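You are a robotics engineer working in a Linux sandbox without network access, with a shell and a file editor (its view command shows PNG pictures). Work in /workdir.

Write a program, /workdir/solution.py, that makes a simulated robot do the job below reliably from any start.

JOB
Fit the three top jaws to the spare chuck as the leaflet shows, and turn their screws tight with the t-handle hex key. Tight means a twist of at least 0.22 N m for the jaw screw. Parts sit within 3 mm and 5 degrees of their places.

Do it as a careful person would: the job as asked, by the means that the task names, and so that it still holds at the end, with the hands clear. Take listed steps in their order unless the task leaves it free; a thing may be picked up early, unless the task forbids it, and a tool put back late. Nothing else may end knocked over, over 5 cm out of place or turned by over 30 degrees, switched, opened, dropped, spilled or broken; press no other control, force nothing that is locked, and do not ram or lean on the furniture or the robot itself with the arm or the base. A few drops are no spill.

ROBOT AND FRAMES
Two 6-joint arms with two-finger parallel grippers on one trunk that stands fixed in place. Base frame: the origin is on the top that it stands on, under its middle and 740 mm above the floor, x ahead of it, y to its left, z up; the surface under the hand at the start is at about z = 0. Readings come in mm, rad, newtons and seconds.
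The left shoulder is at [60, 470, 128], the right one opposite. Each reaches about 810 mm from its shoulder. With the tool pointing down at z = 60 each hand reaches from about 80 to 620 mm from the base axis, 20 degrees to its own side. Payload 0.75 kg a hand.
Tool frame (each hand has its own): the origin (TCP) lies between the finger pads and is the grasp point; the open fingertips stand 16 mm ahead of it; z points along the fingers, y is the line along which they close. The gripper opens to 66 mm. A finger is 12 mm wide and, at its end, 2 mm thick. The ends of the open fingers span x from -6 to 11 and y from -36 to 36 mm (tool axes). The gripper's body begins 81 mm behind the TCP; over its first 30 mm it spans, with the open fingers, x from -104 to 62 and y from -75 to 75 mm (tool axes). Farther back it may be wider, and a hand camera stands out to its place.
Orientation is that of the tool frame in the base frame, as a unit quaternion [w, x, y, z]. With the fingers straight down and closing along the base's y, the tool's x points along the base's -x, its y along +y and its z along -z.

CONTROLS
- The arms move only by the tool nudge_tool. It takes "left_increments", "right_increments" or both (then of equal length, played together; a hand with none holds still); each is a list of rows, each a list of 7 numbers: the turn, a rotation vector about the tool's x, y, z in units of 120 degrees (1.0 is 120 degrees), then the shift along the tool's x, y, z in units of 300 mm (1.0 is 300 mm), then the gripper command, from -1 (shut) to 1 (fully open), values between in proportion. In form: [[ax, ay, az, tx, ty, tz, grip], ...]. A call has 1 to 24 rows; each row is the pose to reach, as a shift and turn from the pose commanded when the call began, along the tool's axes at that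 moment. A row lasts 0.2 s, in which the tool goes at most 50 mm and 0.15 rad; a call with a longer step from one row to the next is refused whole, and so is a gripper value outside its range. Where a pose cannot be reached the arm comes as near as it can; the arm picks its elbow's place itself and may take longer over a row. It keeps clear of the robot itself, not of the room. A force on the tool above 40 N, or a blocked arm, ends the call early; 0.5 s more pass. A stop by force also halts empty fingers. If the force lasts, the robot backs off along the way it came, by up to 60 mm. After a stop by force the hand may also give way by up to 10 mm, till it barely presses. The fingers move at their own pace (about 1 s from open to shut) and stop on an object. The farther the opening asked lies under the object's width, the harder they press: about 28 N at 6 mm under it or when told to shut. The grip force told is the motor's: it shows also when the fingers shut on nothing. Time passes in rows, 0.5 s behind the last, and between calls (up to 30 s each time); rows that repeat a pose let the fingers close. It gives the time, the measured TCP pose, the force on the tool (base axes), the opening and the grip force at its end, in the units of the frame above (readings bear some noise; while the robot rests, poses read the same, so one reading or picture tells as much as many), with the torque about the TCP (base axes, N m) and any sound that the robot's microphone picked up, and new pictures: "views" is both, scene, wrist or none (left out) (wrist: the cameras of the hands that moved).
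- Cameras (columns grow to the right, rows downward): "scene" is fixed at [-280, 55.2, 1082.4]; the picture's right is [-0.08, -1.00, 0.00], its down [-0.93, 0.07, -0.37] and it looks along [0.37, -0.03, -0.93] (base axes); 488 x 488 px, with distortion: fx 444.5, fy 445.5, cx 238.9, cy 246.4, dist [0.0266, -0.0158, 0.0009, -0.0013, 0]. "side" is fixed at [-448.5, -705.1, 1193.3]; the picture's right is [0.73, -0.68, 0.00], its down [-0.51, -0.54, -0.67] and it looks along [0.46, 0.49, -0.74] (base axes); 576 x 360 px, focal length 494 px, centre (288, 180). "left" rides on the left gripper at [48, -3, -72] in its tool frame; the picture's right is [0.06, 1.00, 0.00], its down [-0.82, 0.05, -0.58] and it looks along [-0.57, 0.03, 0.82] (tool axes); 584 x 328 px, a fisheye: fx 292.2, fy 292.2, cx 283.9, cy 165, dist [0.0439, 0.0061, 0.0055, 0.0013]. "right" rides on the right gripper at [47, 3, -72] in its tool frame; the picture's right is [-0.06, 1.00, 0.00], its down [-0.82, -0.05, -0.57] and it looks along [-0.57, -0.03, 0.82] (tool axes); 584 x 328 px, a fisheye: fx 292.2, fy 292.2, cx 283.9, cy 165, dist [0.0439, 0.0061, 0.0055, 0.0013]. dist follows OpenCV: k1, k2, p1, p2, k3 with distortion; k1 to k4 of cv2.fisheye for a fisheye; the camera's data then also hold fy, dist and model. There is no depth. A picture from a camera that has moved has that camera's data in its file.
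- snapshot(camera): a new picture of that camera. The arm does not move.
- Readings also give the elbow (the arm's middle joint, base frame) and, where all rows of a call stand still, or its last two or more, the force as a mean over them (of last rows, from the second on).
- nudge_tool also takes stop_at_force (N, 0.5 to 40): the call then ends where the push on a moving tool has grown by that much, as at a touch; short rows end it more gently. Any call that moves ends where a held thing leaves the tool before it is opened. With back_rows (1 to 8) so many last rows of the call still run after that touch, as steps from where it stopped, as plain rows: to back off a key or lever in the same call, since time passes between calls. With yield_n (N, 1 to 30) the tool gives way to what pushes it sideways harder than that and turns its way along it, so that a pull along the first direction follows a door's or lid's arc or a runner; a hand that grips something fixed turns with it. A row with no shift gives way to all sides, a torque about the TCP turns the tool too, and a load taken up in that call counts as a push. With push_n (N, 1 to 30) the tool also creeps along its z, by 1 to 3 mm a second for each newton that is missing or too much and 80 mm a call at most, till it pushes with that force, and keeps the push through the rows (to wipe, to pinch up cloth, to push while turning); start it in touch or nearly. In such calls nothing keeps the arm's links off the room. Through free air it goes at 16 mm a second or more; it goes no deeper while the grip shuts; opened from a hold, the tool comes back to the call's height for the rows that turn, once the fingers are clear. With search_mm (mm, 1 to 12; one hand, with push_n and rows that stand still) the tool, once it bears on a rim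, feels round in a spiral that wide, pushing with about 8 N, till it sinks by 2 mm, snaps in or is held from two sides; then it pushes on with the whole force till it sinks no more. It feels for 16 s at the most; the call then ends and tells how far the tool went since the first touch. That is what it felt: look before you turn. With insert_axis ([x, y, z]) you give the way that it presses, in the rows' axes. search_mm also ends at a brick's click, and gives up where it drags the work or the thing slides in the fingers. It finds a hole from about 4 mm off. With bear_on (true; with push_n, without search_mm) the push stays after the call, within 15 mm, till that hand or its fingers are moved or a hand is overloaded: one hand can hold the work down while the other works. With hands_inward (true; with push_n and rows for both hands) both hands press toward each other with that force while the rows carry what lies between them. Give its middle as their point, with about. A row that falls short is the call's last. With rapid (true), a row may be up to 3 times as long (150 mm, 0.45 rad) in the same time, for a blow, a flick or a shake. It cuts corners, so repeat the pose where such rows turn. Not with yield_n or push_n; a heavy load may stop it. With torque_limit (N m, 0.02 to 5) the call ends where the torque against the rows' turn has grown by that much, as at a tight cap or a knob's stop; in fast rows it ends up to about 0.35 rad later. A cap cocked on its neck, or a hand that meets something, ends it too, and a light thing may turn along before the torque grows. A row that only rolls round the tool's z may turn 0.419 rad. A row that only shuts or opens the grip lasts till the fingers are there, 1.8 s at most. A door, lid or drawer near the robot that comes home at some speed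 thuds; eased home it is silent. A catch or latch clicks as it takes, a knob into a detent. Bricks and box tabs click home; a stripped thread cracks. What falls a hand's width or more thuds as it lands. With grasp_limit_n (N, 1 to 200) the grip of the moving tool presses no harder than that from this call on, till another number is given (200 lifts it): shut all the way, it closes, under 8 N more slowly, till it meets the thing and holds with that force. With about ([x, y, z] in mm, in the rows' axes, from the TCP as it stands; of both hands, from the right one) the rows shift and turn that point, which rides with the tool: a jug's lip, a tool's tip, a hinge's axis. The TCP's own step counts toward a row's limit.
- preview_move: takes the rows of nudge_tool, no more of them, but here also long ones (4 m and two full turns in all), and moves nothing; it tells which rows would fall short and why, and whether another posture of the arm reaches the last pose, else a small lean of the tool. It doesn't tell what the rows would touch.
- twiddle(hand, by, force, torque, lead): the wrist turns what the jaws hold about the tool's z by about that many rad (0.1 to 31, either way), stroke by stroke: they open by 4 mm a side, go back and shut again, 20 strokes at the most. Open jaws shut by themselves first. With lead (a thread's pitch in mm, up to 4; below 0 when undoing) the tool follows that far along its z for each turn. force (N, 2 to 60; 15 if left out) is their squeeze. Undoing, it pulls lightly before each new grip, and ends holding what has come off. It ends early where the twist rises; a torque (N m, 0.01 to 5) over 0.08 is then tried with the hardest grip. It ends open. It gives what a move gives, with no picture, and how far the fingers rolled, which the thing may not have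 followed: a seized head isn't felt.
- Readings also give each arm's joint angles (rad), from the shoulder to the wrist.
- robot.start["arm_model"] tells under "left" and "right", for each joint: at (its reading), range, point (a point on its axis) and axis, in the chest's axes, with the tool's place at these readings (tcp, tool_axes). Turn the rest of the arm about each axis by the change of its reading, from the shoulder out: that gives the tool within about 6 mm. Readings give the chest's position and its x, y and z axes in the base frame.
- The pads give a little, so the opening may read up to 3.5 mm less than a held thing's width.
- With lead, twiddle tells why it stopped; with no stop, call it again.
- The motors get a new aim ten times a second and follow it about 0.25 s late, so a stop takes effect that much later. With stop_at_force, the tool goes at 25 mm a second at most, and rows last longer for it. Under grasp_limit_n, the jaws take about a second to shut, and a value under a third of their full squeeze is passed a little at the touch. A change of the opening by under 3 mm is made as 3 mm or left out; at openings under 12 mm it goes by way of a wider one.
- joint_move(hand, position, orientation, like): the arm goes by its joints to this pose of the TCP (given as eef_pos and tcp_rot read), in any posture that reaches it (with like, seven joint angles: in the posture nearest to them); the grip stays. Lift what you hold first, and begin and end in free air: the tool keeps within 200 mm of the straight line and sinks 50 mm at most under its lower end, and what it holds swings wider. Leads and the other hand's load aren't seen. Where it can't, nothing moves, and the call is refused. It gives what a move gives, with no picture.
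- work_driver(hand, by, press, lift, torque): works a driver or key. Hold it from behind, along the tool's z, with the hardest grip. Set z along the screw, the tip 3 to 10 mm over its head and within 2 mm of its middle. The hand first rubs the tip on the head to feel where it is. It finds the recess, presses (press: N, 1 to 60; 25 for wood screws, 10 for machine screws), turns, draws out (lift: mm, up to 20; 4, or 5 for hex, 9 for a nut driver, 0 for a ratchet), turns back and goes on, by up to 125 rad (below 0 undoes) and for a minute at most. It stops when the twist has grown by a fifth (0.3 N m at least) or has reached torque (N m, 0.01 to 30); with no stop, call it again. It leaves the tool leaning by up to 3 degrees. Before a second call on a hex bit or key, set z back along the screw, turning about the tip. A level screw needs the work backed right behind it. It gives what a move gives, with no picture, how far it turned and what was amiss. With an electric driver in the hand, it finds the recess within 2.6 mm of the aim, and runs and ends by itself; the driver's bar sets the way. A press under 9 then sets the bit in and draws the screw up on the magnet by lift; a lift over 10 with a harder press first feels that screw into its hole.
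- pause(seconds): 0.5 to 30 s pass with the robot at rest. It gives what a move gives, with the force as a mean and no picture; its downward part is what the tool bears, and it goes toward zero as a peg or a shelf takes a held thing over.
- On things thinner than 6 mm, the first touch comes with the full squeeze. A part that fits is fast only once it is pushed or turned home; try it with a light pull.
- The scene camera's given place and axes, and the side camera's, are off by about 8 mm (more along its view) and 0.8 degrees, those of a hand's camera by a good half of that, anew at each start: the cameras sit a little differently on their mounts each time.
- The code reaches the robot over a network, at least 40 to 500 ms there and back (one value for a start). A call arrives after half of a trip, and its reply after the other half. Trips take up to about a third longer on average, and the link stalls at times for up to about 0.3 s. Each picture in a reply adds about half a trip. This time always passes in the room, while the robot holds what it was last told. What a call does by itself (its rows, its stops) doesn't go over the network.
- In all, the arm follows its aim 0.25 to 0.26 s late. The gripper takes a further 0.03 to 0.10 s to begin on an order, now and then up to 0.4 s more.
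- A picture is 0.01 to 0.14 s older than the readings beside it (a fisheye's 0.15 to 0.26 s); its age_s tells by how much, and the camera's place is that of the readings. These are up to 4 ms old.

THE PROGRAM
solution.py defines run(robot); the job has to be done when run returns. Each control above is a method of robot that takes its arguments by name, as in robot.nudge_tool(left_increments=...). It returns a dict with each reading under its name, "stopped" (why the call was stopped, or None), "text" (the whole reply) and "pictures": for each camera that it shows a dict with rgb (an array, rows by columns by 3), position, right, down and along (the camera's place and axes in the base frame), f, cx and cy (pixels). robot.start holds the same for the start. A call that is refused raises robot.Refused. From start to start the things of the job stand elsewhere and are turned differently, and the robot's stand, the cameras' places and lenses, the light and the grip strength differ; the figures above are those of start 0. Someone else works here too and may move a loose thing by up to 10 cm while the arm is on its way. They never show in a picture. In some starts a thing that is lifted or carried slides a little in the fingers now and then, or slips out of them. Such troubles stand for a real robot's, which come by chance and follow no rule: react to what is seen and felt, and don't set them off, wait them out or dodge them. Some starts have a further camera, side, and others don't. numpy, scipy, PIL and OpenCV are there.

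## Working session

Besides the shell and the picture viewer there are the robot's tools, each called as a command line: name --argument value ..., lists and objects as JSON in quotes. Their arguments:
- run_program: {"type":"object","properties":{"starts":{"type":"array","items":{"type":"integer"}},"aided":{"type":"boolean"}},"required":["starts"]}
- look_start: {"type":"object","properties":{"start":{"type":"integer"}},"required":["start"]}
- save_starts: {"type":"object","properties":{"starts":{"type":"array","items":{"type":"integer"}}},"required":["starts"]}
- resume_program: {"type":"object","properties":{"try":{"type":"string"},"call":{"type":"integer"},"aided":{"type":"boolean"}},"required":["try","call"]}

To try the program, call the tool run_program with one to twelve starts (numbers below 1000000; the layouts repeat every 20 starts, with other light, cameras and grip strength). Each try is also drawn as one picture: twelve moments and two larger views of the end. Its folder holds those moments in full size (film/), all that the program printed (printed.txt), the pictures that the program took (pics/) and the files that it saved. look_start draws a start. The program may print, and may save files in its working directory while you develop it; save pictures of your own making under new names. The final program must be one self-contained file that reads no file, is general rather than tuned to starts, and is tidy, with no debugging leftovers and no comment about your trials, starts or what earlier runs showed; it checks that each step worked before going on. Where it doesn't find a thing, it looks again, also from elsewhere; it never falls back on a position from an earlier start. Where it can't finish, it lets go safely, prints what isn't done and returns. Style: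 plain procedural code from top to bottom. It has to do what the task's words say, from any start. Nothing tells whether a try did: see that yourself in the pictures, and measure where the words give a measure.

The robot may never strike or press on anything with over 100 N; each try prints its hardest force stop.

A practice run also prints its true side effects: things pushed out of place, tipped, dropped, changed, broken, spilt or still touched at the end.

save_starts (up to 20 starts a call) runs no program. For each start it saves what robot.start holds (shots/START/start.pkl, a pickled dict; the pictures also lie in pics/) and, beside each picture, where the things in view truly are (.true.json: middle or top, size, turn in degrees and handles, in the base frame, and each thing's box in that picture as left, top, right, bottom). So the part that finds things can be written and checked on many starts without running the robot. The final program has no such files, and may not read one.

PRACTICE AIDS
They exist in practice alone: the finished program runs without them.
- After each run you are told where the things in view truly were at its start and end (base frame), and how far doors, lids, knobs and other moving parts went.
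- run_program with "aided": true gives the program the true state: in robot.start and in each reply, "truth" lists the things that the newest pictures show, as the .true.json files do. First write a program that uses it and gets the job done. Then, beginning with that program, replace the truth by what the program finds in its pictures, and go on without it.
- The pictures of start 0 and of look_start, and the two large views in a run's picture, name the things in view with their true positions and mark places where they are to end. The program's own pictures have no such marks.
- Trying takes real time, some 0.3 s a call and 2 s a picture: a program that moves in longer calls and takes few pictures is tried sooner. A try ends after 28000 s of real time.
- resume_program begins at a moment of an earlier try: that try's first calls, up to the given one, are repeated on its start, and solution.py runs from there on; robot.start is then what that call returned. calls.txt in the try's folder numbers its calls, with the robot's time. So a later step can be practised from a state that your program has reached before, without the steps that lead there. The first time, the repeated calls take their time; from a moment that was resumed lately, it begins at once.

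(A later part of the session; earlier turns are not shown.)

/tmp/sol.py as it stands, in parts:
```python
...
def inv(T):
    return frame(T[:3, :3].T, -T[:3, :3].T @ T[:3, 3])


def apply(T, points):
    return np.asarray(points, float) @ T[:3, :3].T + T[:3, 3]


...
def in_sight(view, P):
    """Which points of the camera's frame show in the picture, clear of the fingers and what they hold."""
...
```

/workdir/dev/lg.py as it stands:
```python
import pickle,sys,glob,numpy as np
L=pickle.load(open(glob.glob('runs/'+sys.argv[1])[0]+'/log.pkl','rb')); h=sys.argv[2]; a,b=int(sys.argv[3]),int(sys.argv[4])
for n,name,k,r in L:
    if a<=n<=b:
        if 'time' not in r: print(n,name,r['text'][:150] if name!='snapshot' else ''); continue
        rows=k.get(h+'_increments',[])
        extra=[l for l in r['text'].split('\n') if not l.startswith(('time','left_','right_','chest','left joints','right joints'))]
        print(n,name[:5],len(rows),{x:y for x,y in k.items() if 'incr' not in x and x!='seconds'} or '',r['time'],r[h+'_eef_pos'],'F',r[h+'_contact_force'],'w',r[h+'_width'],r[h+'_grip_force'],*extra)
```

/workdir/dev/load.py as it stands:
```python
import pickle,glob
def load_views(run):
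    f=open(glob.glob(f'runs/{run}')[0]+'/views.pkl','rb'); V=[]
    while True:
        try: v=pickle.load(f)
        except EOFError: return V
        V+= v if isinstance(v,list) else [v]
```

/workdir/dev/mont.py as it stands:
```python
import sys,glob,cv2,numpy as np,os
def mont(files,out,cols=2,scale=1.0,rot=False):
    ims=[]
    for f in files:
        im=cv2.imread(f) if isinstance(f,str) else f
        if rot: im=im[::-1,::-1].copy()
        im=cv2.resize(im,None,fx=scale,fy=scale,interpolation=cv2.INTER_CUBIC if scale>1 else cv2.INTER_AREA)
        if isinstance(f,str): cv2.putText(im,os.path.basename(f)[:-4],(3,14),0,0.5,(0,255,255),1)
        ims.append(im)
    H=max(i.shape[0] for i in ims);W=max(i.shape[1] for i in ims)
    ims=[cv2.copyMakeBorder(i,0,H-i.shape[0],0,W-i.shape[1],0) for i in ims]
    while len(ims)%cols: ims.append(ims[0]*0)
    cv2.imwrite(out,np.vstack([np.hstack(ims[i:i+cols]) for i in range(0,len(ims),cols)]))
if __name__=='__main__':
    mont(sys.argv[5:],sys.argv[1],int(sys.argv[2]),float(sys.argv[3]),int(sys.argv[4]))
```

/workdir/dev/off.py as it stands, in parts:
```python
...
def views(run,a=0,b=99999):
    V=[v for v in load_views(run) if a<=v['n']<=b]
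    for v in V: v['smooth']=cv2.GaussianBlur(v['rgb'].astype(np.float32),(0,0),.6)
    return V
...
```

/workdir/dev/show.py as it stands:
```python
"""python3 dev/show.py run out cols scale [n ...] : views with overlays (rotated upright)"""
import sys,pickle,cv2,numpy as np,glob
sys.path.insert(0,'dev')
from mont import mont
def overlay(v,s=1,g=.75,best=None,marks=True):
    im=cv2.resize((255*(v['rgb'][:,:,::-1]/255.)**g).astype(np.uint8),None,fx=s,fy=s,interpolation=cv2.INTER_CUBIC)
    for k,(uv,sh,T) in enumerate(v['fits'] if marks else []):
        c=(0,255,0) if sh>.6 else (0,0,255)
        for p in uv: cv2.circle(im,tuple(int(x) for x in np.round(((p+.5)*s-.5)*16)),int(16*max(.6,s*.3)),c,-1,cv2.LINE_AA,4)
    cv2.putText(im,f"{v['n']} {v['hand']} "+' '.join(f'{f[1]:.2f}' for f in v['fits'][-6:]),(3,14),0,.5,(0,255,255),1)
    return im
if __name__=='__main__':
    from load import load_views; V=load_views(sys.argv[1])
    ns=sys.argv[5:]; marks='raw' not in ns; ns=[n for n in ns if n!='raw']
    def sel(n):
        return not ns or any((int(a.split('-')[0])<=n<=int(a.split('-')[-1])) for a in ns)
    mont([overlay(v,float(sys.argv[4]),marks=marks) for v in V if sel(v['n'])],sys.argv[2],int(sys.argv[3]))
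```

run_program --starts '[40,42,44,46,47,48,49,50,52,53,55,56]'

```text
start 40: the program ran to its end; ended at 1715 s after 1133 calls; force stops 0; side effects: none; picture: runs/031_start40/film.png
truly, at the start (base frame, mm): t-nut middle [34.0, 176.0, 9.0], turned -36.0 degrees; top jaw middle [206.0, 184.0, 20.0], turned -16.0 degrees; t-nut middle [174.0, 255.0, 9.0], turned -34.0 degrees; top jaw middle [112.0, 175.0, 20.0], turned 20.0 degrees; t-nut middle [177.0, 342.0, 9.0], turned -16.0 degrees; top jaw middle [243.0, 339.0, 20.0], turned -35.0 degrees; jaw screw middle [50.0, -195.0, 21.0], turned -90.0 degrees; jaw screw middle [50.0, -240.0, 21.0], turned -90.0 degrees; jaw screw middle [50.0, -285.0, 21.0], turned -90.0 degrees; leaflet middle [463.0, -22.0, 133.0], turned -101.0 degrees; t-handle hex key middle [180.0, -250.0, 57.0], turned -90.0 degrees
truly, at the end (base frame, mm): t-nut middle [91.0, 0.0, 72.0], turned 179.0 degrees; top jaw middle [187.0, -46.0, 98.0], turned -61.0 degrees; t-nut middle [194.0, -60.0, 72.0], turned -61.0 degrees; top jaw middle [187.0, 47.0, 98.0], turned 60.0 degrees; t-nut middle [195.0, 60.0, 72.0], turned -122.0 degrees; top jaw middle [106.0, 0.0, 98.0], turned 179.0 degrees; jaw screw middle [194.0, -60.0, 91.0], turned -32.0 degrees; jaw screw middle [195.0, 60.0, 91.0], turned -29.0 degrees; jaw screw middle [91.0, 0.0, 91.0], turned 3.0 degrees; t-handle hex key middle [179.0, -250.0, 57.0], turned -91.0 degrees; leaflet middle [463.0, -22.0, 133.0], turned -101.0 degrees
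ALL DONE
calls 1133 time 1715 cpu 43

start 42: the program ran to its end; ended at 256 s after 164 calls; force stops 0; side effects: none; picture: runs/031_start42/film.png
truly, at the start (base frame, mm): t-nut middle [-1.0, 161.0, 9.0], turned -19.0 degrees; top jaw middle [284.0, 209.0, 20.0], turned 35.0 degrees; t-nut middle [60.0, 316.0, 9.0], turned 5.0 degrees; top jaw middle [217.0, 333.0, 20.0], turned 31.0 degrees; t-nut middle [56.0, 275.0, 9.0], turned 28.0 degrees; top jaw middle [207.0, 467.0, 20.0], turned 1.0 degrees; jaw screw middle [50.0, -95.0, 21.0], turned -90.0 degrees; jaw screw middle [50.0, -140.0, 21.0], turned -90.0 degrees; jaw screw middle [50.0, -185.0, 21.0], turned -90.0 degrees; t-handle hex key middle [180.0, -150.0, 57.0], turned -90.0 degrees
truly, at the end (base frame, mm): t-nut middle [91.0, 100.0, 72.0], turned 180.0 degrees; top jaw middle [284.0, 209.0, 20.0], turned 35.0 degrees; t-nut middle [60.0, 316.0, 9.0], turned 5.0 degrees; top jaw middle [217.0, 333.0, 20.0], turned 31.0 degrees; t-nut middle [194.0, 40.0, 72.0], turned -60.0 degrees; top jaw middle [207.0, 467.0, 20.0], turned 1.0 degrees; jaw screw middle [50.0, -95.0, 21.0], turned -90.0 degrees; jaw screw middle [50.0, -140.0, 21.0], turned -90.0 degrees; jaw screw middle [50.0, -185.0, 21.0], turned -90.0 degrees; t-handle hex key middle [180.0, -150.0, 57.0], turned -90.0 degrees; leaflet middle [465.0, 13.0, 133.0], turned -100.0 degrees
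", world)
    ~~~~^^^^^^^^^^^^^^^^^^^^
  File "solution.py", line 1160, in fit_nut
    raise Failed("nut")
<run_path>.Failed: nut

calls 164 time 256 cpu 10

start 44: the program ran to its end; ended at 259 s after 166 calls; force stops 0; side effects: none; picture: runs/031_start44/film.png
truly, at the start (base frame, mm): t-nut middle [128.0, 248.0, 9.0], turned -18.0 degrees; top jaw middle [243.0, 125.0, 20.0], turned -21.0 degrees; t-nut middle [11.0, 133.0, 9.0], turned -11.0 degrees; top jaw middle [208.0, 254.0, 20.0], turned -4.0 degrees; t-nut middle [13.0, 191.0, 9.0], turned -14.0 degrees; top jaw middle [211.0, 198.0, 20.0], turned 13.0 degrees; jaw screw middle [50.0, -195.0, 21.0], turned -90.0 degrees; jaw screw middle [50.0, -240.0, 21.0], turned -90.0 degrees; jaw screw middle [50.0, -285.0, 21.0], turned -90.0 degrees; leaflet middle [441.0, -109.0, 133.0], turned -95.0 degrees; t-handle hex key middle [180.0, -250.0, 57.0], turned -90.0 degrees
truly, at the end (base frame, mm): t-nut middle [91.0, 0.0, 72.0], turned -180.0 degrees; top jaw middle [243.0, 125.0, 20.0], turned -21.0 degrees; t-nut middle [194.0, -60.0, 72.0], turned -60.0 degrees; top jaw middle [208.0, 254.0, 20.0], turned -4.0 degrees; t-nut middle [13.0, 191.0, 9.0], turned -14.0 degrees; top jaw middle [211.0, 198.0, 20.0], turned 13.0 degrees; jaw screw middle [50.0, -195.0, 21.0], turned -90.0 degrees; jaw screw middle [50.0, -240.0, 21.0], turned -90.0 degrees; jaw screw middle [50.0, -285.0, 21.0], turned -90.0 degrees; t-handle hex key middle [180.0, -250.0, 57.0], turned -90.0 degrees; leaflet middle [441.0, -109.0, 133.0], turned -95.0 degrees
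", world)
    ~~~~^^^^^^^^^^^^^^^^^^^^
  File "solution.py", line 1160, in fit_nut
    raise Failed("nut")
<run_path>.Failed: nut

calls 166 time 259 cpu 9

start 46: the program ran to its end; ended at 1614 s after 1045 calls; force stops 0; side effects: none; picture: runs/031_start46/film.png
truly, at the start (base frame, mm): t-nut middle [101.0, 152.0, 9.0], turned -14.0 degrees; top jaw middle [221.0, 207.0, 20.0], turned 5.0 degrees; t-nut middle [6.0, 123.0, 9.0], turned 33.0 degrees; top jaw middle [104.0, 213.0, 20.0], turned -3.0 degrees; t-nut middle [31.0, 288.0, 9.0], turned 29.0 degrees; top jaw middle [150.0, 297.0, 20.0], turned 31.0 degrees; jaw screw middle [50.0, -195.0, 21.0], turned -90.0 degrees; jaw screw middle [50.0, -240.0, 21.0], turned -90.0 degrees; jaw screw middle [50.0, -285.0, 21.0], turned -90.0 degrees; leaflet middle [393.0, -113.0, 133.0], turned -91.0 degrees; t-handle hex key middle [180.0, -250.0, 57.0], turned -90.0 degrees
truly, at the end (base frame, mm): t-nut middle [195.0, 60.0, 73.0], turned 58.0 degrees; top jaw middle [106.0, 0.0, 98.0], turned 180.0 degrees; t-nut middle [195.0, -61.0, 72.0], turned 120.0 degrees; top jaw middle [186.0, 47.0, 98.0], turned 59.0 degrees; t-nut middle [91.0, 0.0, 72.0], turned 179.0 degrees; top jaw middle [187.0, -46.0, 98.0], turned -61.0 degrees; jaw screw middle [195.0, -61.0, 91.0], turned -39.0 degrees; jaw screw middle [195.0, 60.0, 91.0], turned -87.0 degrees; jaw screw middle [91.0, 0.0, 91.0], turned -23.0 degrees; t-handle hex key middle [179.0, -250.0, 57.0], turned -90.0 degrees; leaflet middle [393.0, -113.0, 133.0], turned -91.0 degrees
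ALL DONE
calls 1045 time 1614 cpu 40

start 47: the program ran to its end; ended at 193 s after 125 calls; force stops 0; side effects: none; picture: runs/031_start47/film.png
truly, at the start (base frame, mm): t-nut middle [52.0, 157.0, 9.0], turned -2.0 degrees; top jaw middle [286.0, 191.0, 20.0], turned -22.0 degrees; t-nut middle [176.0, 180.0, 9.0], turned 21.0 degrees; top jaw middle [269.0, 258.0, 20.0], turned -15.0 degrees; t-nut middle [79.0, 340.0, 9.0], turned -22.0 degrees; top jaw middle [131.0, 262.0, 20.0], turned 32.0 degrees; jaw screw middle [50.0, -195.0, 21.0], turned -90.0 degrees; jaw screw middle [50.0, -240.0, 21.0], turned -90.0 degrees; jaw screw middle [50.0, -285.0, 21.0], turned -90.0 degrees; leaflet middle [456.0, -94.0, 133.0], turned -90.0 degrees; t-handle hex key middle [180.0, -250.0, 57.0], turned -90.0 degrees
truly, at the end (base frame, mm): t-nut middle [91.0, 0.0, 72.0], turned -180.0 degrees; top jaw middle [286.0, 191.0, 20.0], turned -22.0 degrees; t-nut middle [176.0, 180.0, 9.0], turned 21.0 degrees; top jaw middle [269.0, 258.0, 20.0], turned -15.0 degrees; t-nut middle [79.0, 340.0, 9.0], turned -22.0 degrees; top jaw middle [131.0, 262.0, 20.0], turned 32.0 degrees; jaw screw middle [50.0, -195.0, 21.0], turned -90.0 degrees; jaw screw middle [50.0, -240.0, 21.0], turned -90.0 degrees; jaw screw middle [50.0, -285.0, 21.0], turned -90.0 degrees; t-handle hex key middle [180.0, -250.0, 57.0], turned -90.0 degrees; leaflet middle [456.0, -94.0, 133.0], turned -90.0 degrees
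", world)
    ~~~~^^^^^^^^^^^^^^^^^^^^
  File "solution.py", line 1160, in fit_nut
    raise Failed("nut")
<run_path>.Failed: nut

calls 125 time 193 cpu 8

start 48: the program ran to its end; ended at 291 s after 184 calls; force stops 0; side effects: none; picture: runs/031_start48/film.png
truly, at the start (base frame, mm): t-nut middle [15.0, 172.0, 9.0], turned 12.0 degrees; top jaw middle [185.0, 137.0, 20.0], turned 33.0 degrees; t-nut middle [4.0, 232.0, 9.0], turned -18.0 degrees; top jaw middle [177.0, 238.0, 20.0], turned -30.0 degrees; t-nut middle [55.0, 306.0, 9.0], turned -3.0 degrees; top jaw middle [248.0, 365.0, 20.0], turned -26.0 degrees; jaw screw middle [50.0, -195.0, 21.0], turned -90.0 degrees; jaw screw middle [50.0, -240.0, 21.0], turned -90.0 degrees; jaw screw middle [50.0, -285.0, 21.0], turned -90.0 degrees; t-handle hex key middle [180.0, -250.0, 57.0], turned -90.0 degrees
truly, at the end (base frame, mm): t-nut middle [194.0, -60.0, 72.0], turned 120.0 degrees; top jaw middle [185.0, 137.0, 20.0], turned 33.0 degrees; t-nut middle [91.0, 0.0, 72.0], turned -180.0 degrees; top jaw middle [177.0, 238.0, 20.0], turned -30.0 degrees; t-nut middle [55.0, 306.0, 9.0], turned -3.0 degrees; top jaw middle [248.0, 365.0, 20.0], turned -26.0 degrees; jaw screw middle [50.0, -195.0, 21.0], turned -90.0 degrees; jaw screw middle [50.0, -240.0, 21.0], turned -90.0 degrees; jaw screw middle [50.0, -285.0, 21.0], turned -90.0 degrees; t-handle hex key middle [180.0, -250.0, 57.0], turned -90.0 degrees; leaflet middle [411.0, 35.0, 133.0], turned -82.0 degrees
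", world)
    ~~~~^^^^^^^^^^^^^^^^^^^^
  File "solution.py", line 1160, in fit_nut
    raise Failed("nut")
<run_path>.Failed: nut

calls 184 time 291 cpu 10

start 49: the program ran to its end; ended at 390 s after 281 calls; force stops 0; side effects: none; picture: runs/031_start49/film.png
truly, at the start (base frame, mm): t-nut middle [21.0, 179.0, 9.0], turned -20.0 degrees; top jaw middle [159.0, 120.0, 20.0], turned 35.0 degrees; t-nut middle [6.0, 247.0, 9.0], turned 11.0 degrees; top jaw middle [169.0, 227.0, 20.0], turned 29.0 degrees; t-nut middle [7.0, 314.0, 9.0], turned -4.0 degrees; top jaw middle [157.0, 342.0, 20.0], turned 14.0 degrees; jaw screw middle [50.0, -195.0, 21.0], turned -90.0 degrees; jaw screw middle [50.0, -240.0, 21.0], turned -90.0 degrees; jaw screw middle [50.0, -285.0, 21.0], turned -90.0 degrees; t-handle hex key middle [180.0, -250.0, 57.0], turned -90.0 degrees; leaflet middle [399.0, 44.0, 133.0], turned -99.0 degrees
truly, at the end (base frame, mm): t-nut middle [195.0, -60.0, 72.0], turned 120.0 degrees; top jaw middle [159.0, 120.0, 20.0], turned 35.0 degrees; t-nut middle [195.0, 59.0, 72.0], turned 60.0 degrees; top jaw middle [169.0, 227.0, 20.0], turned 29.0 degrees; t-nut middle [91.0, 0.0, 72.0], turned 180.0 degrees; top jaw middle [160.0, 324.0, 20.0], turned 9.0 degrees; jaw screw middle [50.0, -195.0, 21.0], turned -90.0 degrees; jaw screw middle [50.0, -240.0, 21.0], turned -90.0 degrees; jaw screw middle [50.0, -285.0, 21.0], turned -90.0 degrees; t-handle hex key middle [180.0, -250.0, 57.0], turned -90.0 degrees; leaflet middle [399.0, 44.0, 133.0], turned -99.0 degrees
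ollow
    reply = send(robot, hand, aims, **options)
  File "solution.py", line 547, in send
    raise Slipped
<run_path>.Slipped

calls 281 time 390 cpu 13

start 50: the program ran to its end; ended at 134 s after 103 calls; force stops 0; side effects: none; picture: runs/031_start50/film.png
truly, at the start (base frame, mm): t-nut middle [112.0, 117.0, 9.0], turned -39.0 degrees; top jaw middle [155.0, 188.0, 20.0], turned 21.0 degrees; t-nut middle [27.0, 243.0, 9.0], turned 2.0 degrees; top jaw middle [286.0, 254.0, 20.0], turned 3.0 degrees; t-nut middle [72.0, 297.0, 9.0], turned 6.0 degrees; top jaw middle [215.0, 321.0, 20.0], turned 32.0 degrees; jaw screw middle [50.0, -195.0, 21.0], turned -90.0 degrees; jaw screw middle [50.0, -240.0, 21.0], turned -90.0 degrees; jaw screw middle [50.0, -285.0, 21.0], turned -90.0 degrees; t-handle hex key middle [180.0, -250.0, 57.0], turned -90.0 degrees; leaflet middle [412.0, -117.0, 133.0], turned -78.0 degrees
truly, at the end (base frame, mm): t-nut middle [112.0, 117.0, 9.0], turned -39.0 degrees; top jaw middle [155.0, 188.0, 20.0], turned 21.0 degrees; t-nut middle [52.0, 277.0, 9.0], turned 21.0 degrees; top jaw middle [286.0, 254.0, 20.0], turned 3.0 degrees; t-nut middle [75.0, 299.0, 9.0], turned 6.0 degrees; top jaw middle [215.0, 321.0, 20.0], turned 32.0 degrees; jaw screw middle [50.0, -195.0, 21.0], turned -90.0 degrees; jaw screw middle [50.0, -240.0, 21.0], turned -90.0 degrees; jaw screw middle [50.0, -285.0, 21.0], turned -90.0 degrees; t-handle hex key middle [180.0, -250.0, 57.0], turned -90.0 degrees; leaflet middle [412.0, -117.0, 133.0], turned -78.0 degrees
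ollow
    reply = send(robot, hand, aims, **options)
  File "solution.py", line 547, in send
    raise Slipped
<run_path>.Slipped

calls 103 time 134 cpu 8

start 52: the program ran to its end; ended at 206 s after 158 calls; force stops 0; side effects: none; picture: runs/031_start52/film.png
truly, at the start (base frame, mm): t-nut middle [14.0, 138.0, 9.0], turned 16.0 degrees; top jaw middle [260.0, 124.0, 20.0], turned 4.0 degrees; t-nut middle [140.0, 209.0, 9.0], turned -13.0 degrees; top jaw middle [133.0, 147.0, 20.0], turned 5.0 degrees; t-nut middle [98.0, 344.0, 9.0], turned -1.0 degrees; top jaw middle [224.0, 278.0, 20.0], turned -44.0 degrees; jaw screw middle [50.0, -195.0, 21.0], turned -90.0 degrees; jaw screw middle [50.0, -240.0, 21.0], turned -90.0 degrees; jaw screw middle [50.0, -285.0, 21.0], turned -90.0 degrees; t-handle hex key middle [180.0, -250.0, 57.0], turned -90.0 degrees; leaflet middle [463.0, 102.0, 133.0], turned -79.0 degrees
truly, at the end (base frame, mm): t-nut middle [91.0, 0.0, 72.0], turned 179.0 degrees; top jaw middle [260.0, 124.0, 20.0], turned 4.0 degrees; t-nut middle [140.0, 209.0, 9.0], turned -13.0 degrees; top jaw middle [133.0, 147.0, 20.0], turned 5.0 degrees; t-nut middle [98.0, 344.0, 9.0], turned -1.0 degrees; top jaw middle [224.0, 278.0, 20.0], turned -44.0 degrees; jaw screw middle [50.0, -195.0, 21.0], turned -90.0 degrees; jaw screw middle [50.0, -240.0, 21.0], turned -90.0 degrees; jaw screw middle [50.0, -285.0, 21.0], turned -90.0 degrees; t-handle hex key middle [180.0, -250.0, 57.0], turned -90.0 degrees; leaflet middle [463.0, 102.0, 133.0], turned -79.0 degrees
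", world)
    ~~~~^^^^^^^^^^^^^^^^^^^^
  File "solution.py", line 1160, in fit_nut
    raise Failed("nut")
<run_path>.Failed: nut

calls 158 time 206 cpu 12

start 53: the program ran to its end; ended at 301 s after 336 calls; force stops 0; side effects: none; picture: runs/031_start53/film.png
truly, at the start (base frame, mm): t-nut middle [11.0, 183.0, 9.0], turned -21.0 degrees; top jaw middle [221.0, 127.0, 20.0], turned 9.0 degrees; t-nut middle [34.0, 263.0, 9.0], turned 20.0 degrees; top jaw middle [141.0, 221.0, 20.0], turned -35.0 degrees; t-nut middle [73.0, 338.0, 9.0], turned -9.0 degrees; top jaw middle [152.0, 335.0, 20.0], turned -34.0 degrees; jaw screw middle [50.0, -195.0, 21.0], turned -90.0 degrees; jaw screw middle [50.0, -240.0, 21.0], turned -90.0 degrees; jaw screw middle [50.0, -285.0, 21.0], turned -90.0 degrees; t-handle hex key middle [180.0, -250.0, 57.0], turned -90.0 degrees; leaflet middle [447.0, -61.0, 133.0], turned -91.0 degrees
truly, at the end (base frame, mm): t-nut middle [91.0, 0.0, 72.0], turned -180.0 degrees; top jaw middle [221.0, 127.0, 20.0], turned 9.0 degrees; t-nut middle [195.0, -60.0, 72.0], turned -60.0 degrees; top jaw middle [141.0, 221.0, 20.0], turned -35.0 degrees; t-nut middle [73.0, 338.0, 9.0], turned -9.0 degrees; top jaw middle [152.0, 335.0, 20.0], turned -34.0 degrees; jaw screw middle [50.0, -195.0, 21.0], turned -90.0 degrees; jaw screw middle [50.0, -240.0, 21.0], turned -90.0 degrees; jaw screw middle [50.0, -285.0, 21.0], turned -90.0 degrees; t-handle hex key middle [180.0, -250.0, 57.0], turned -90.0 degrees; leaflet middle [447.0, -61.0, 133.0], turned -91.0 degrees
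in fit_nut
    raise Failed("a T-nut could not be slid into its slot")
<run_path>.Failed: a T-nut could not be slid into its slot

calls 336 time 266 cpu 10

start 55: the program ran to its end; ended at 761 s after 640 calls; force stops 0; side effects: none; picture: runs/031_start55/film.png
truly, at the start (base frame, mm): t-nut middle [5.0, 179.0, 9.0], turned -26.0 degrees; top jaw middle [126.0, 142.0, 20.0], turned -1.0 degrees; t-nut middle [57.0, 140.0, 9.0], turned 2.0 degrees; top jaw middle [212.0, 164.0, 20.0], turned 8.0 degrees; t-nut middle [31.0, 259.0, 9.0], turned 40.0 degrees; top jaw middle [196.0, 265.0, 20.0], turned -39.0 degrees; jaw screw middle [50.0, -195.0, 21.0], turned -90.0 degrees; jaw screw middle [50.0, -240.0, 21.0], turned -90.0 degrees; jaw screw middle [50.0, -285.0, 21.0], turned -90.0 degrees; leaflet middle [425.0, 104.0, 133.0], turned -75.0 degrees; t-handle hex key middle [180.0, -250.0, 57.0], turned -90.0 degrees
truly, at the end (base frame, mm): t-nut middle [195.0, -60.0, 72.0], turned -60.0 degrees; top jaw middle [187.0, 46.0, 98.0], turned 60.0 degrees; t-nut middle [195.0, 60.0, 72.0], turned 60.0 degrees; top jaw middle [187.0, -46.0, 98.0], turned -60.0 degrees; t-nut middle [91.0, 0.0, 72.0], turned 0.0 degrees; top jaw middle [107.0, 0.0, 98.0], turned -180.0 degrees; jaw screw middle [51.0, -193.0, 21.0], turned -97.0 degrees; jaw screw middle [195.0, -60.0, 95.0], turned -33.0 degrees; jaw screw middle [91.0, 0.0, 95.0], turned -27.0 degrees; t-handle hex key middle [180.0, -250.0, 57.0], turned -90.0 degrees; leaflet middle [425.0, 104.0, 133.0], turned -75.0 degrees
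ollow
    reply = send(robot, hand, aims, **options)
  File "solution.py", line 547, in send
    raise Slipped
<run_path>.Slipped

calls 640 time 761 cpu 29

start 56: the program ran to its end; ended at 1602 s after 1047 calls; force stops 4, the hardest at 52 N; side effects: none; picture: runs/031_start56/film.png
truly, at the start (base frame, mm): t-nut middle [47.0, 206.0, 9.0], turned -8.0 degrees; top jaw middle [113.0, 139.0, 20.0], turned -25.0 degrees; t-nut middle [36.0, 263.0, 9.0], turned 29.0 degrees; top jaw middle [157.0, 223.0, 20.0], turned 19.0 degrees; t-nut middle [138.0, 327.0, 9.0], turned -5.0 degrees; top jaw middle [208.0, 336.0, 20.0], turned 27.0 degrees; jaw screw middle [50.0, -195.0, 21.0], turned -90.0 degrees; jaw screw middle [50.0, -240.0, 21.0], turned -90.0 degrees; jaw screw middle [50.0, -285.0, 21.0], turned -90.0 degrees; t-handle hex key middle [180.0, -250.0, 57.0], turned -90.0 degrees
truly, at the end (base frame, mm): t-nut middle [195.0, -60.0, 72.0], turned -61.0 degrees; top jaw middle [187.0, 46.0, 98.0], turned 60.0 degrees; t-nut middle [91.0, 0.0, 72.0], turned -1.0 degrees; top jaw middle [187.0, -47.0, 98.0], turned -60.0 degrees; t-nut middle [195.0, 60.0, 72.0], turned 59.0 degrees; top jaw middle [106.0, 0.0, 98.0], turned 180.0 degrees; jaw screw middle [91.0, 0.0, 91.0], turned 6.0 degrees; jaw screw middle [195.0, -60.0, 91.0], turned -14.0 degrees; jaw screw middle [195.0, 60.0, 91.0], turned -3.0 degrees; t-handle hex key middle [180.0, -250.0, 57.0], turned -90.0 degrees; leaflet middle [424.0, -30.0, 133.0], turned -103.0 degrees
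ALL DONE
calls 1047 time 1602 cpu 41
```

```bash
cd /workdir; for s in 42 44 47 48 52; do echo "== $s"; grep -B100 Traceback runs/031_start$s/dev.txt | grep "home\|pushed\|see_nut" | cut -c1-120; done; echo; grep -h see_nut runs/031_start{40,46,49,53,55,56}/dev.txt | cut -c1-100
```

```text
== 42
[107 170s]   home [15.4  0.8  0.5]
[111 179s] pushed [29.5  0.7  0.5]
[114 181s] see_nut 0.69 [29.8 -0.4  0.5] [58.6 50.2 30.6]
[155 240s]   home [14.4  0.5  0.4]
[160 251s] pushed [32.3 -0.1  2.3]
[163 254s] see_nut 0.64 [29.3  0.3 -0.1] [52.3 45.4 27.2]
== 44
[107 163s]   home [14.4  0.2  0.8]
[112 174s] pushed [29.1  0.2 -0.1]
[115 176s] see_nut 0.63 [29.2 -0.  -0.1] [71.4 60.3 34.3]
[157 243s]   home [14.  -0.4 -0.2]
[162 254s] pushed [31.2  0.   2. ]
[165 257s] see_nut 0.59 [29.1  0.4 -0.2] [55.3 46.6 25.2]
== 47
[116 176s]   home [15.2 -0.6  0.8]
[121 188s] pushed [30.4 -0.1  1.2]
[124 190s] see_nut 0.56 [29.4 -0.1  0.3] [58.2 49.4 29.1]
== 48
[123 197s]   home [14.4 -0.7  0.3]
[127 207s] pushed [31.7 -0.3  2.5]
[130 210s] see_nut 0.65 [29.3 -0.   0.1] [74.9 71.  50.1]
[173 272s]   home [15.  -0.3  0.6]
[180 285s] pushed [30.7 -1.4  1. ]
[183 288s] see_nut 0.56 [28.9  0.3 -0.2] [47.9 44.5 27.2]
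== 52
[149 192s]   home [14.1 -0.7  1. ]
[154 202s] pushed [31.2 -0.6  2.6]
[157 204s] see_nut 0.64 [29.8 -0.1  0.7] [54.1 48.6 28.5]

[130 208s] see_nut 0.7 [29.3 -0.3  0.3] [73.8 59.9 33.8]
[177 283s] see_nut 0.76 [29.8  0.   0.7] [75.1 61.1 35.8]
[337 478s] see_nut 0.67 [29.6  0.2  0.8] [91.5 77.5 46. ]
[155 256s] see_nut 0.7 [29.4 -0.   0.1] [81.  72.6 44.4]
[207 333s] see_nut 0.68 [29.1  0.4 -0.1] [80.9 72.1 44.5]
[255 406s] see_nut 0.58 [29.3  0.1  0.1] [80.3 71.2 44.2]
[128 190s] see_nut 0.57 [29.3 -0.  -0. ] [82.  67.6 36.4]
[194 284s] see_nut 0.61 [29.3  0.   0.3] [91.6 74.  41.1]
[247 359s] see_nut 0.61 [29.5  0.6  0.1] [91.5 75.1 42.1]
[117 180s] see_nut 0.65 [29.4 -0.   0.3] [70.3 59.4 33.6]
[172 264s] see_nut 0.58 [29.3  0.1  0.2] [78.2 67.3 38.4]
[154 213s] see_nut 0.55 [29.4  0.   0.1] [63.6 55.5 33.2]
[210 290s] see_nut 0.62 [29.   0.3  0.1] [61.5 53.7 31.4]
[258 355s] see_nut 0.56 [29.4 -0.   0.3] [66.9 58.2 34.7]
[122 188s] see_nut 0.75 [29.4 -0.2  0.4] [81.6 69.6 41.5]
[193 304s] see_nut 0.72 [29.9 -0.3  0.8] [78.1 66.2 38.8]
[247 386s] see_nut 0.61 [29.3  0.3  0.4] [73.2 62.8 37.9]
```

```bash
cd /workdir && for s in 49 50 55; do echo "== $s"; grep -B6 Traceback runs/031_start$s/dev.txt | cut -c1-170; grep -A30 Traceback runs/031_start$s/dev.txt | grep "in [a-z_]*$" | awk '{printf "%s ", $NF}'; echo; done; python3 dev/lg.py 031_start49 left 274 281 | cut -c1-200; python3 dev/lg.py 031_start50 left 97 103 | cut -c1-200; python3 dev/lg.py 031_start55 right 634 640 | cut -c1-200; echo; grep -B12 Traceback runs/031_start53/dev.txt | cut -c1-170; grep -n "STOP" runs/031_start56/dev.txt | cut -c1-150
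```

```text
== 49
[247 359s] see_nut 0.61 [29.5  0.6  0.1] [91.5 75.1 42.1]
[248 362s] checkpoint nut2
[258 362s] jaw_grips [(180, 10), (180, 20), (180, 0), (0, 10), (0, 0), (180, 28), (0, 20), (0, 10)]
[259 362s] choose_grip ('(156.4,340.5,-0.3 yaw 13.6 lean 0.0)', 10, 180)
[277 385s] pick [('(155.7,339.3,-0.4 yaw 13.3 lean 0.0)', 29.4, '(-3.0,0.2,46.0 yaw -179.4 lean 168.9)')]
[281 390s]   STOP nudge_tool stopped in row 6 (left hand): the held thing left the tool; the commanded pose is now the measured one
[281 390s] Traceback (most recent call last):
run main flow fit_jaw set_jaw travel swing follow send 
== 50
[48 80s] chuck (154.5,0.1,78.3 yaw -59.7 lean 0.0) [ 0.6 -0.6  0.3 -2.   1.3 -4.5] [-0.5 -0.3  0.5  1.8  1.1  1.9]
[48 80s] checkpoint cal
[67 80s] nut_grips [(0.5, 38), (2, 43), (3, 40)]
[85 109s] choose_grip ('(18.8,241.4,-2.1 yaw -177.0 lean 0.0)', 38, 0)
[100 131s] pick [('(24.0,245.5,-0.6 yaw -178.1 lean 0.0)', 11.4, '(-3.5,-0.1,25.7 yaw 0.1 lean 141.4)')]
[103 134s]   STOP nudge_tool stopped in row 7 (left hand): the held thing left the tool; the commanded pose is now the measured one
[103 134s] Traceback (most recent call last):
run main flow fit_nut start_nut travel glide follow send 
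== 55
[615 736s] jawed 0.83 (154.9,-1.8,79.0 yaw -61.9 lean 0.7)
[615 736s] stands 0.77 (0.1,0.1,1.6 yaw 0.0 lean 0.6)
[615 736s] checkpoint screw1
[624 736s] screw_grips [(10, -40), (8, -30), (6, -20), (7, -10), (8, 0), (4, 10), (3, 20), (5, 30), (7, 40)]
[625 736s] choose_grip ('(42.4,-196.5,5.6 yaw -150.0 lean 0.0)', 20, 0)
[640 761s]   STOP nudge_tool stopped in row 7 (right hand): the held thing left the tool; the commanded pose is now the measured one
[640 761s] Traceback (most recent call last):
run main flow fit_screw g pick glide follow send 
274 nudge 2  382.9 [160.0, 334.8, 51.5] F [-2.8, -0.1, 6.9] w 29.4 33.1
275 nudge 4  383.8 [161.6, 335.4, 49.7] F [-10.0, 1.1, 28.1] w 29.4 33.0 left hand out of reach, approached as far as the arm can: row 1 (row 1: the arm would meet the robot's body; short by 19.0 mm a
276 pause 0  384.9 [161.7, 335.5, 49.2] F [-8.9, -0.4, 28.1] w 29.4 32.9
277 snapshot 
278 preview_move every row is in reach
279 nudge 10  386.3 [161.9, 335.6, 49.0] F [-7.1, -0.9, 28.6] w 29.4 33.1 left hand out of reach, approached as far as the arm can: row 1 (row 1: the arm would meet the robot's body; short by 23.0 mm 
280 joint 0 {'hand': 'left', 'position': [163.02393752484204, 333.30825625108616, 51.29223007034753], 'orientation': [0.11699464448967035, -0.08416316689097178, 0.9895599052625096, 9.163226038706153e-
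281 nudge 24  389.5 [170.0, 278.4, 82.2] F [-0.1, 0.1, 0.7] w 0.0 24.3 stopped in row 6 (left hand): the held thing left the tool; the commanded pose is now the measured one
97 nudge 2  128.6 [23.5, 237.3, 23.9] F [-2.8, 0.8, 8.1] w 11.4 32.8
98 nudge 5  130.2 [24.3, 239.2, 34.2] F [0.2, 0.4, -4.1] w 11.4 33.5
99 pause 0  131.3 [24.1, 238.9, 34.4] F [0.6, -0.3, -4.0] w 11.4 32.5
100 snapshot 
101 preview_move left hand would fall short: row 4, 5, 6, 7 (row 4: the arm would meet the robot's body; short by 32.0 mm and 0.436 rad; another posture of the arm rea
102 preview_move every row is in reach
103 nudge 11  134.2 [25.9, 238.3, 104.5] F [0.1, 0.4, -0.2] w 0.0 25.7 stopped in row 7 (left hand): the held thing left the tool; the commanded pose is now the measured one
634 snapshot 
635 nudge 5  754.0 [33.1, -189.8, 42.0] F [-1.1, 1.3, 2.1] w 32.4 0.0
636 nudge 2  755.0 [33.6, -189.9, 42.2] F [-2.3, 3.7, -0.4] w 32.4 0.1
637 nudge 2  756.0 [33.8, -190.2, 41.8] F [-1.7, 3.7, -1.1] w 32.4 0.1
638 nudge 2  757.0 [33.8, -190.4, 41.9] F [-1.0, 4.7, -0.2] w 32.4 0.1
639 nudge 2  758.4 [34.3, -191.2, 41.3] F [-2.1, 3.8, -0.3] w 14.9 28.9
640 nudge 8  760.7 [34.9, -191.9, 61.0] F [0.3, -0.2, -0.8] w 0.0 20.0 stopped in row 7 (right hand): the held thing left the tool; the commanded pose is now the measured one

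[206 266s] choose_grip None
[206 266s] pick False
[232 266s] choose_grip None
[232 266s] pick False
[258 266s] choose_grip None
[258 266s] pick False
[284 266s] choose_grip None
[284 266s] pick False
[310 266s] choose_grip None
[310 266s] pick False
[336 266s] choose_grip None
[336 266s] pick False
[336 266s] Traceback (most recent call last):
33:[212 327s]   STOP nudge_tool stopped in row 5 (left hand): the force on the tool passed its limit at 48 N (the readings are from after the stop) (h
34:[214 330s]   STOP nudge_tool stopped in row 2 (left hand): the force on the tool passed its limit at 50 N (the readings are from after the stop) (h
35:[215 331s]   STOP nudge_tool stopped in row 2 (left hand): the force on the tool passed its limit at 48 N (the readings are from after the stop) (h
36:[216 332s]   STOP nudge_tool stopped in row 2 (left hand): the force on the tool passed its limit at 52 N (the readings are from after the stop) (h
183:[681 977s]   STOP nudge_tool stopped in row 5 (right hand): the torque grew by the amount asked; the commanded pose is now the measured one
318:[922 1395s]   STOP nudge_tool stopped in row 8 (left hand): the torque grew by the amount asked; the commanded pose is now the measured one
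337:[962 1453s]   STOP nudge_tool stopped in row 16 (left hand): the torque grew by the amount asked; the commanded pose is now the measured one
```

```bash
cd /workdir && sed -n 24,42p runs/031_start56/dev.txt | cut -c1-150; python3 dev/lg.py 031_start56 left 206 219 | cut -c1-130; python3 dev/show.py 031_start56 v/a.png 3 1.1 200-222; python3 dev/show.py 031_start55 v/b.png 2 1.5 626-640
```

```text
[182 281s]   touch [ 1.6 -2.6  3.1]
[183 284s]   drawn [ 0.3  1.2 -1. ]
[184 287s]   in [4.6 0.3 0.5]
[185 291s]   home [14.8 -0.1  0.3]
[190 302s] pushed [31.3 -0.8  2.5]
[193 304s] see_nut 0.72 [29.9 -0.3  0.8] [78.1 66.2 38.8]
[194 307s] checkpoint nut1
[201 307s] nut_grips [(0, 33), (0.5, 38), (1, 27), (2, 43), (3, 40), (4, 20), (7, 10)]
[202 307s] choose_grip ('(145.2,321.6,-1.0 yaw 174.9 lean 0.0)', 33, 0)
[212 327s]   STOP nudge_tool stopped in row 5 (left hand): the force on the tool passed its limit at 48 N (the readings are from after the stop) (hand
[214 330s]   STOP nudge_tool stopped in row 2 (left hand): the force on the tool passed its limit at 50 N (the readings are from after the stop) (hand
[215 331s]   STOP nudge_tool stopped in row 2 (left hand): the force on the tool passed its limit at 48 N (the readings are from after the stop) (hand
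[216 332s]   STOP nudge_tool stopped in row 2 (left hand): the force on the tool passed its limit at 52 N (the readings are from after the stop) (hand
[220 337s] pick [('(142.8,321.3,1.2 yaw 175.2 lean 0.0)', 11.2, '(0.1,0.2,30.2 yaw -0.3 lean 147.2)')]
[227 349s] corner [24.4  0.7 31.4] (-0.2,0.1,30.0 yaw -0.8 lean 148.0) (164.3,-6.0,78.6 yaw 59.9 lean 0.2)
[231 355s] corner [-5.5 -2.8  5.3] (-0.3,0.2,29.9 yaw -0.8 lean 148.0) (164.7,-5.9,79.1 yaw 60.0 lean 0.5)
[234 359s]   settled [-3.2 -4.1  3.8]
[235 361s]   touch [ 1.3 -2.4  3.4]
[236 363s]   drawn [ 2.   0.8 -1.5]
206 nudge 10  319.4 [126.8, 325.5, 80.2] F [-0.5, 0.3, 3.0] w 29.1 0.1
207 pause 0  320.6 [127.0, 325.8, 79.7] F [0.0, 1.2, 2.5] w 29.1 0.2
208 snapshot 
209 nudge 7  323.2 [144.4, 323.6, 50.4] F [-0.8, 0.1, 2.5] w 29.1 0.1
210 pause 0  324.5 [144.6, 323.9, 50.1] F [-0.7, -0.2, 3.4] w 29.1 0.0
211 snapshot 
212 nudge 5  327.0 [150.0, 323.3, 37.7] F [-4.6, -2.7, 14.1] w 29.1 0.0 stops so far: 1, the hardest at 48 N stopped in row 5 (lef
213 nudge 2  328.2 [152.1, 322.6, 38.1] F [-18.4, 9.2, 32.2] w 29.1 0.1 stops so far: 1, the hardest at 48 N
214 nudge 2  329.6 [151.6, 322.9, 37.6] F [-10.1, 0.0, 17.9] w 29.1 0.1 stops so far: 2, the hardest at 50 N stopped in row 2 (lef
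215 nudge 2  330.9 [151.9, 322.9, 37.7] F [-6.1, -2.3, 16.0] w 29.1 0.1 stops so far: 3, the hardest at 50 N stopped in row 2 (lef
216 nudge 2  332.3 [151.5, 322.9, 37.1] F [-7.4, -0.3, 18.2] w 29.1 0.1 stops so far: 4, the hardest at 52 N stopped in row 2 (lef
217 nudge 2  333.9 [151.4, 322.6, 37.8] F [-1.8, 2.9, 9.7] w 11.2 32.6 stops so far: 4, the hardest at 52 N
218 nudge 4  335.4 [153.0, 322.9, 48.7] F [0.2, -0.1, -3.9] w 11.2 33.0 stops so far: 4, the hardest at 52 N
219 pause 0  336.7 [152.9, 322.5, 49.0] F [1.4, 0.3, -3.3] w 11.2 32.7 stops so far: 4, the hardest at 52 N
```

View /workdir/v/a.png

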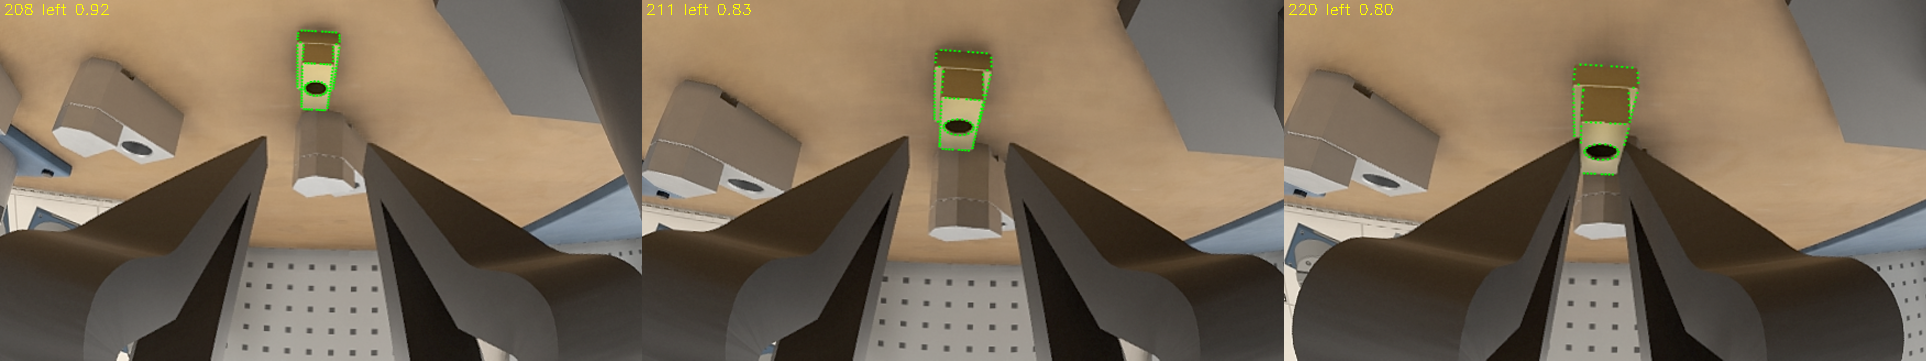

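View /workdir/v/b.png

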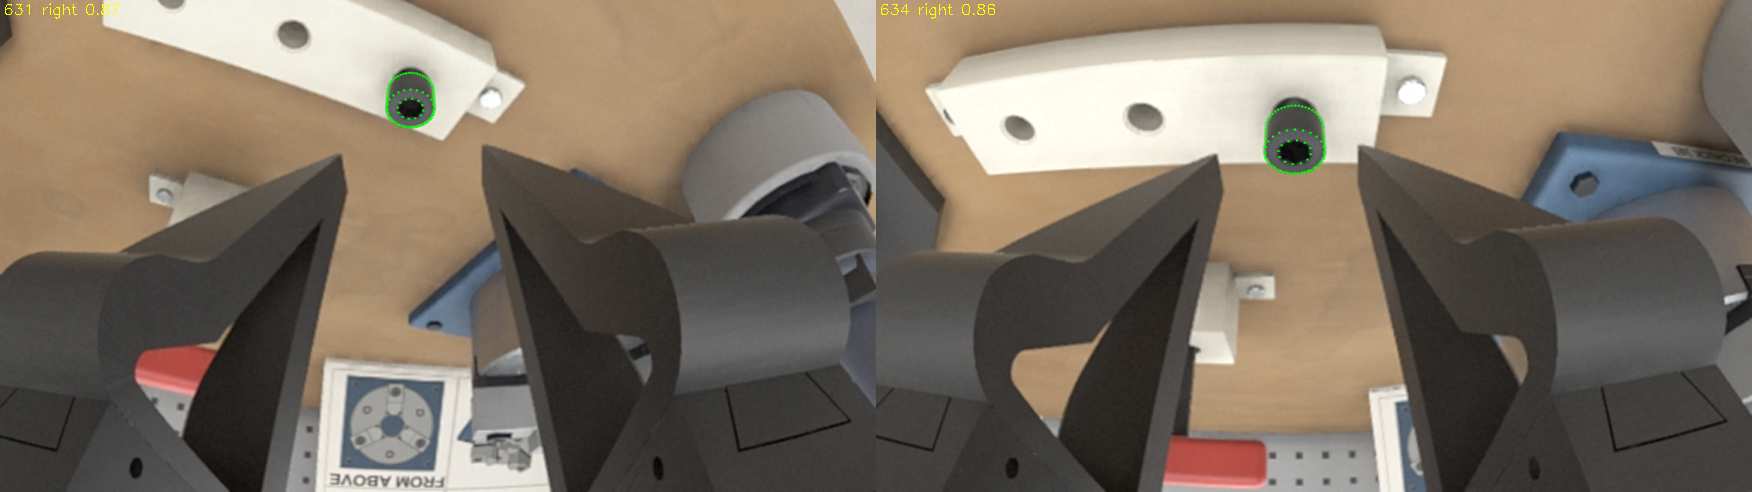

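```bash
cd /workdir && ls runs/031_start56/film | head -20; grep -h "^\[.*pick \[" runs/031_start{40,46,55,56}/dev.txt runs/030*/dev.txt | awk '{print $9,$10}' | tr '\n' ' '; cat > /tmp/a.py <<'EOF'
exec(open('dev/off.py').read())
ims=[]
for run in ('031_start56','031_start40','031_start53'):
  for v in views(run,0,330):
    if v['hand']!='left' or 'camera' not in v: continue
    Pc=apply(inv(v['camera']),np.array([(60,470,0),(60,470,100),(110,420,0),(10,420,0)]))
    ok=in_sight(v,Pc)
    if ok.sum()>=3: print(run,v['n'],ok,v['camera'][:3,3]); ims.append((run,v['n']))
EOF
python3 /tmp/a.py
```

```text
00_0s.png
01_53s.png
02_103s.png
03_151s.png
04_243s.png
05_376s.png
06_578s.png
07_758s.png
08_936s.png
09_1095s.png
10_1352s.png
11_1602s.png
11.4, '(-3.7,0.1,25.7 11.4, '(-3.7,0.1,26.4 11.4, '(-8.0,0.2,24.2 29.6, '(0.0,-0.1,22.4 29.6, '(0.2,-0.3,22.4 29.6, '(-0.7,-0.4,22.8 15.6, '(-1.0,-0.1,37.5 14.8, '(-2.6,-0.0,37.6 15.2, '(1.9,0.0,38.3 11.3, '(-5.5,0.2,24.4 11.3, '(-6.7,0.0,25.6 11.3, '(-6.0,0.0,25.1 29.7, '(-0.2,-0.2,21.2 29.7, '(-1.1,-0.1,23.1 29.7, '(0.7,-0.0,22.2 14.9, '(-0.9,-0.0,36.9 15.1, '(-4.2,-0.0,37.2 15.4, '(1.1,0.0,38.2 11.3, '(-4.6,0.1,26.1 11.3, '(-5.0,0.1,25.2 11.3, '(-3.8,0.1,26.1 29.7, '(0.1,-0.1,22.1 29.7, '(-0.6,-0.1,21.8 29.7, '(-0.6,-0.1,23.4 15.4, '(-1.2,0.0,36.9 15.4, '(-1.3,-0.0,36.9 11.2, '(-3.8,0.1,26.1 11.2, '(-5.2,-0.1,25.2 11.2, '(0.1,0.2,30.2 29.8, '(-0.4,-0.1,22.2 29.8, '(-0.2,-0.1,22.5 29.8, '(-0.8,-0.0,22.6 15.5, '(-3.2,-0.1,37.6 15.2, '(-4.4,0.0,37.3 15.5, '(1.3,-0.1,38.1 11.4, '(-3.7,-0.0,24.6 11.4, '(-4.3,0.1,26.1 11.4, '(-0.3,-0.1,26.5 29.3, '(-5.4,-0.1,45.5 29.6, '(-0.4,-0.2,22.9 29.6, '(-4.3,-0.0,22.1 15.2, '(-3.0,-0.0,35.9 15.2, '(-3.3,-0.0,37.1 15.6, '(-3.8,0.0,36.7 
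```

```bash
cd /workdir && python3 dev/lg.py 031_start49 left 259 275 | cut -c1-230; grep -n "pick \[" runs/030*/dev.txt | cut -c1-120 | sed -n 4p; python3 dev/show.py 031_start49 v/a.png 3 1.1 259-280;  python3 - <<'EOF'
import cv2
im=cv2.imread('/workdir/start0/pics/000_side.png'); im2=cv2.imread('/workdir/start0/pics/000_scene.png')
a=cv2.resize(im,None,fx=2.4,fy=2.4,interpolation=cv2.INTER_CUBIC)
cv2.imwrite('/workdir/v/b.png',a)
EOF
```

```text
259 preview_move every row is in reach
260 preview_move every row is in reach
261 nudge 4  365.2 [210.7, 76.6, 178.1] F [-0.4, -1.6, -2.5] w 47.7 0.2
262 nudge 18  369.4 [155.2, 337.7, 179.1] F [0.0, -2.0, 1.6] w 47.7 0.0
263 nudge 10  372.1 [155.6, 336.7, 80.8] F [-0.8, 0.5, 2.7] w 47.7 0.1
264 pause 0  373.3 [155.5, 336.8, 80.3] F [-0.9, 1.1, 2.8] w 47.7 0.0
265 snapshot 
266 nudge 7  375.6 [158.7, 333.6, 54.5] F [0.1, -0.4, 5.7] w 47.4 0.1 left hand out of reach, approached as far as the arm can: row 7 (row 7: the arm would meet the robot's body; short by 8.0 mm and 0.0 rad)
267 pause 0  376.8 [158.7, 333.8, 54.3] F [-0.9, -1.1, 4.9] w 47.4 0.0
268 snapshot 
269 nudge 6  378.0 [159.6, 333.6, 53.7] F [-0.2, -1.3, 5.3] w 47.4 0.1 left hand out of reach, approached as far as the arm can: row 1 (row 1: the arm would meet the robot's body; short by 3.0 mm and 0.0 rad)
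270 nudge 5  378.9 [159.7, 333.6, 53.1] F [-0.4, -2.0, 5.9] w 47.4 0.0 left hand out of reach, approached as far as the arm can: row 1 (row 1: the arm would meet the robot's body; short by 8.0 mm and 0.017 rad)
271 nudge 5  379.7 [159.7, 333.8, 52.9] F [-0.7, -2.5, 6.8] w 47.1 0.2 left hand out of reach, approached as far as the arm can: row 1 (row 1: the arm would meet the robot's body; short by 16.0 mm and 0.035 rad)
272 nudge 5  380.6 [159.7, 333.9, 52.7] F [-0.5, -2.5, 6.9] w 47.1 0.1 left hand out of reach, approached as far as the arm can: row 1 (row 1: the arm would meet the robot's body; short by 23.0 mm and 0.052 rad)
273 nudge 5  381.5 [159.6, 334.0, 52.7] F [-0.1, -3.2, 5.9] w 47.1 0.0 left hand out of reach, approached as far as the arm can: row 1 (row 1: the arm would meet the robot's body; short by 26.0 mm and 0.052 rad)
274 nudge 2  382.9 [160.0, 334.8, 51.5] F [-2.8, -0.1, 6.9] w 29.4 33.1
275 nudge 4  383.8 [161.6, 335.4, 49.7] F [-10.0, 1.1, 28.1] w 29.4 33.0 left hand out of reach, approached as far as the arm can: row 1 (row 1: the arm would meet the robot's body; short by 19.0 mm and 0.035 rad)
42:[271 379s] pick [('(131.9,322.8,0.8 yaw -28.7 lean 0.0)', 29.3, '(-5.4,-0.1,45.5 yaw 179.9 lean 169.6)')]
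```

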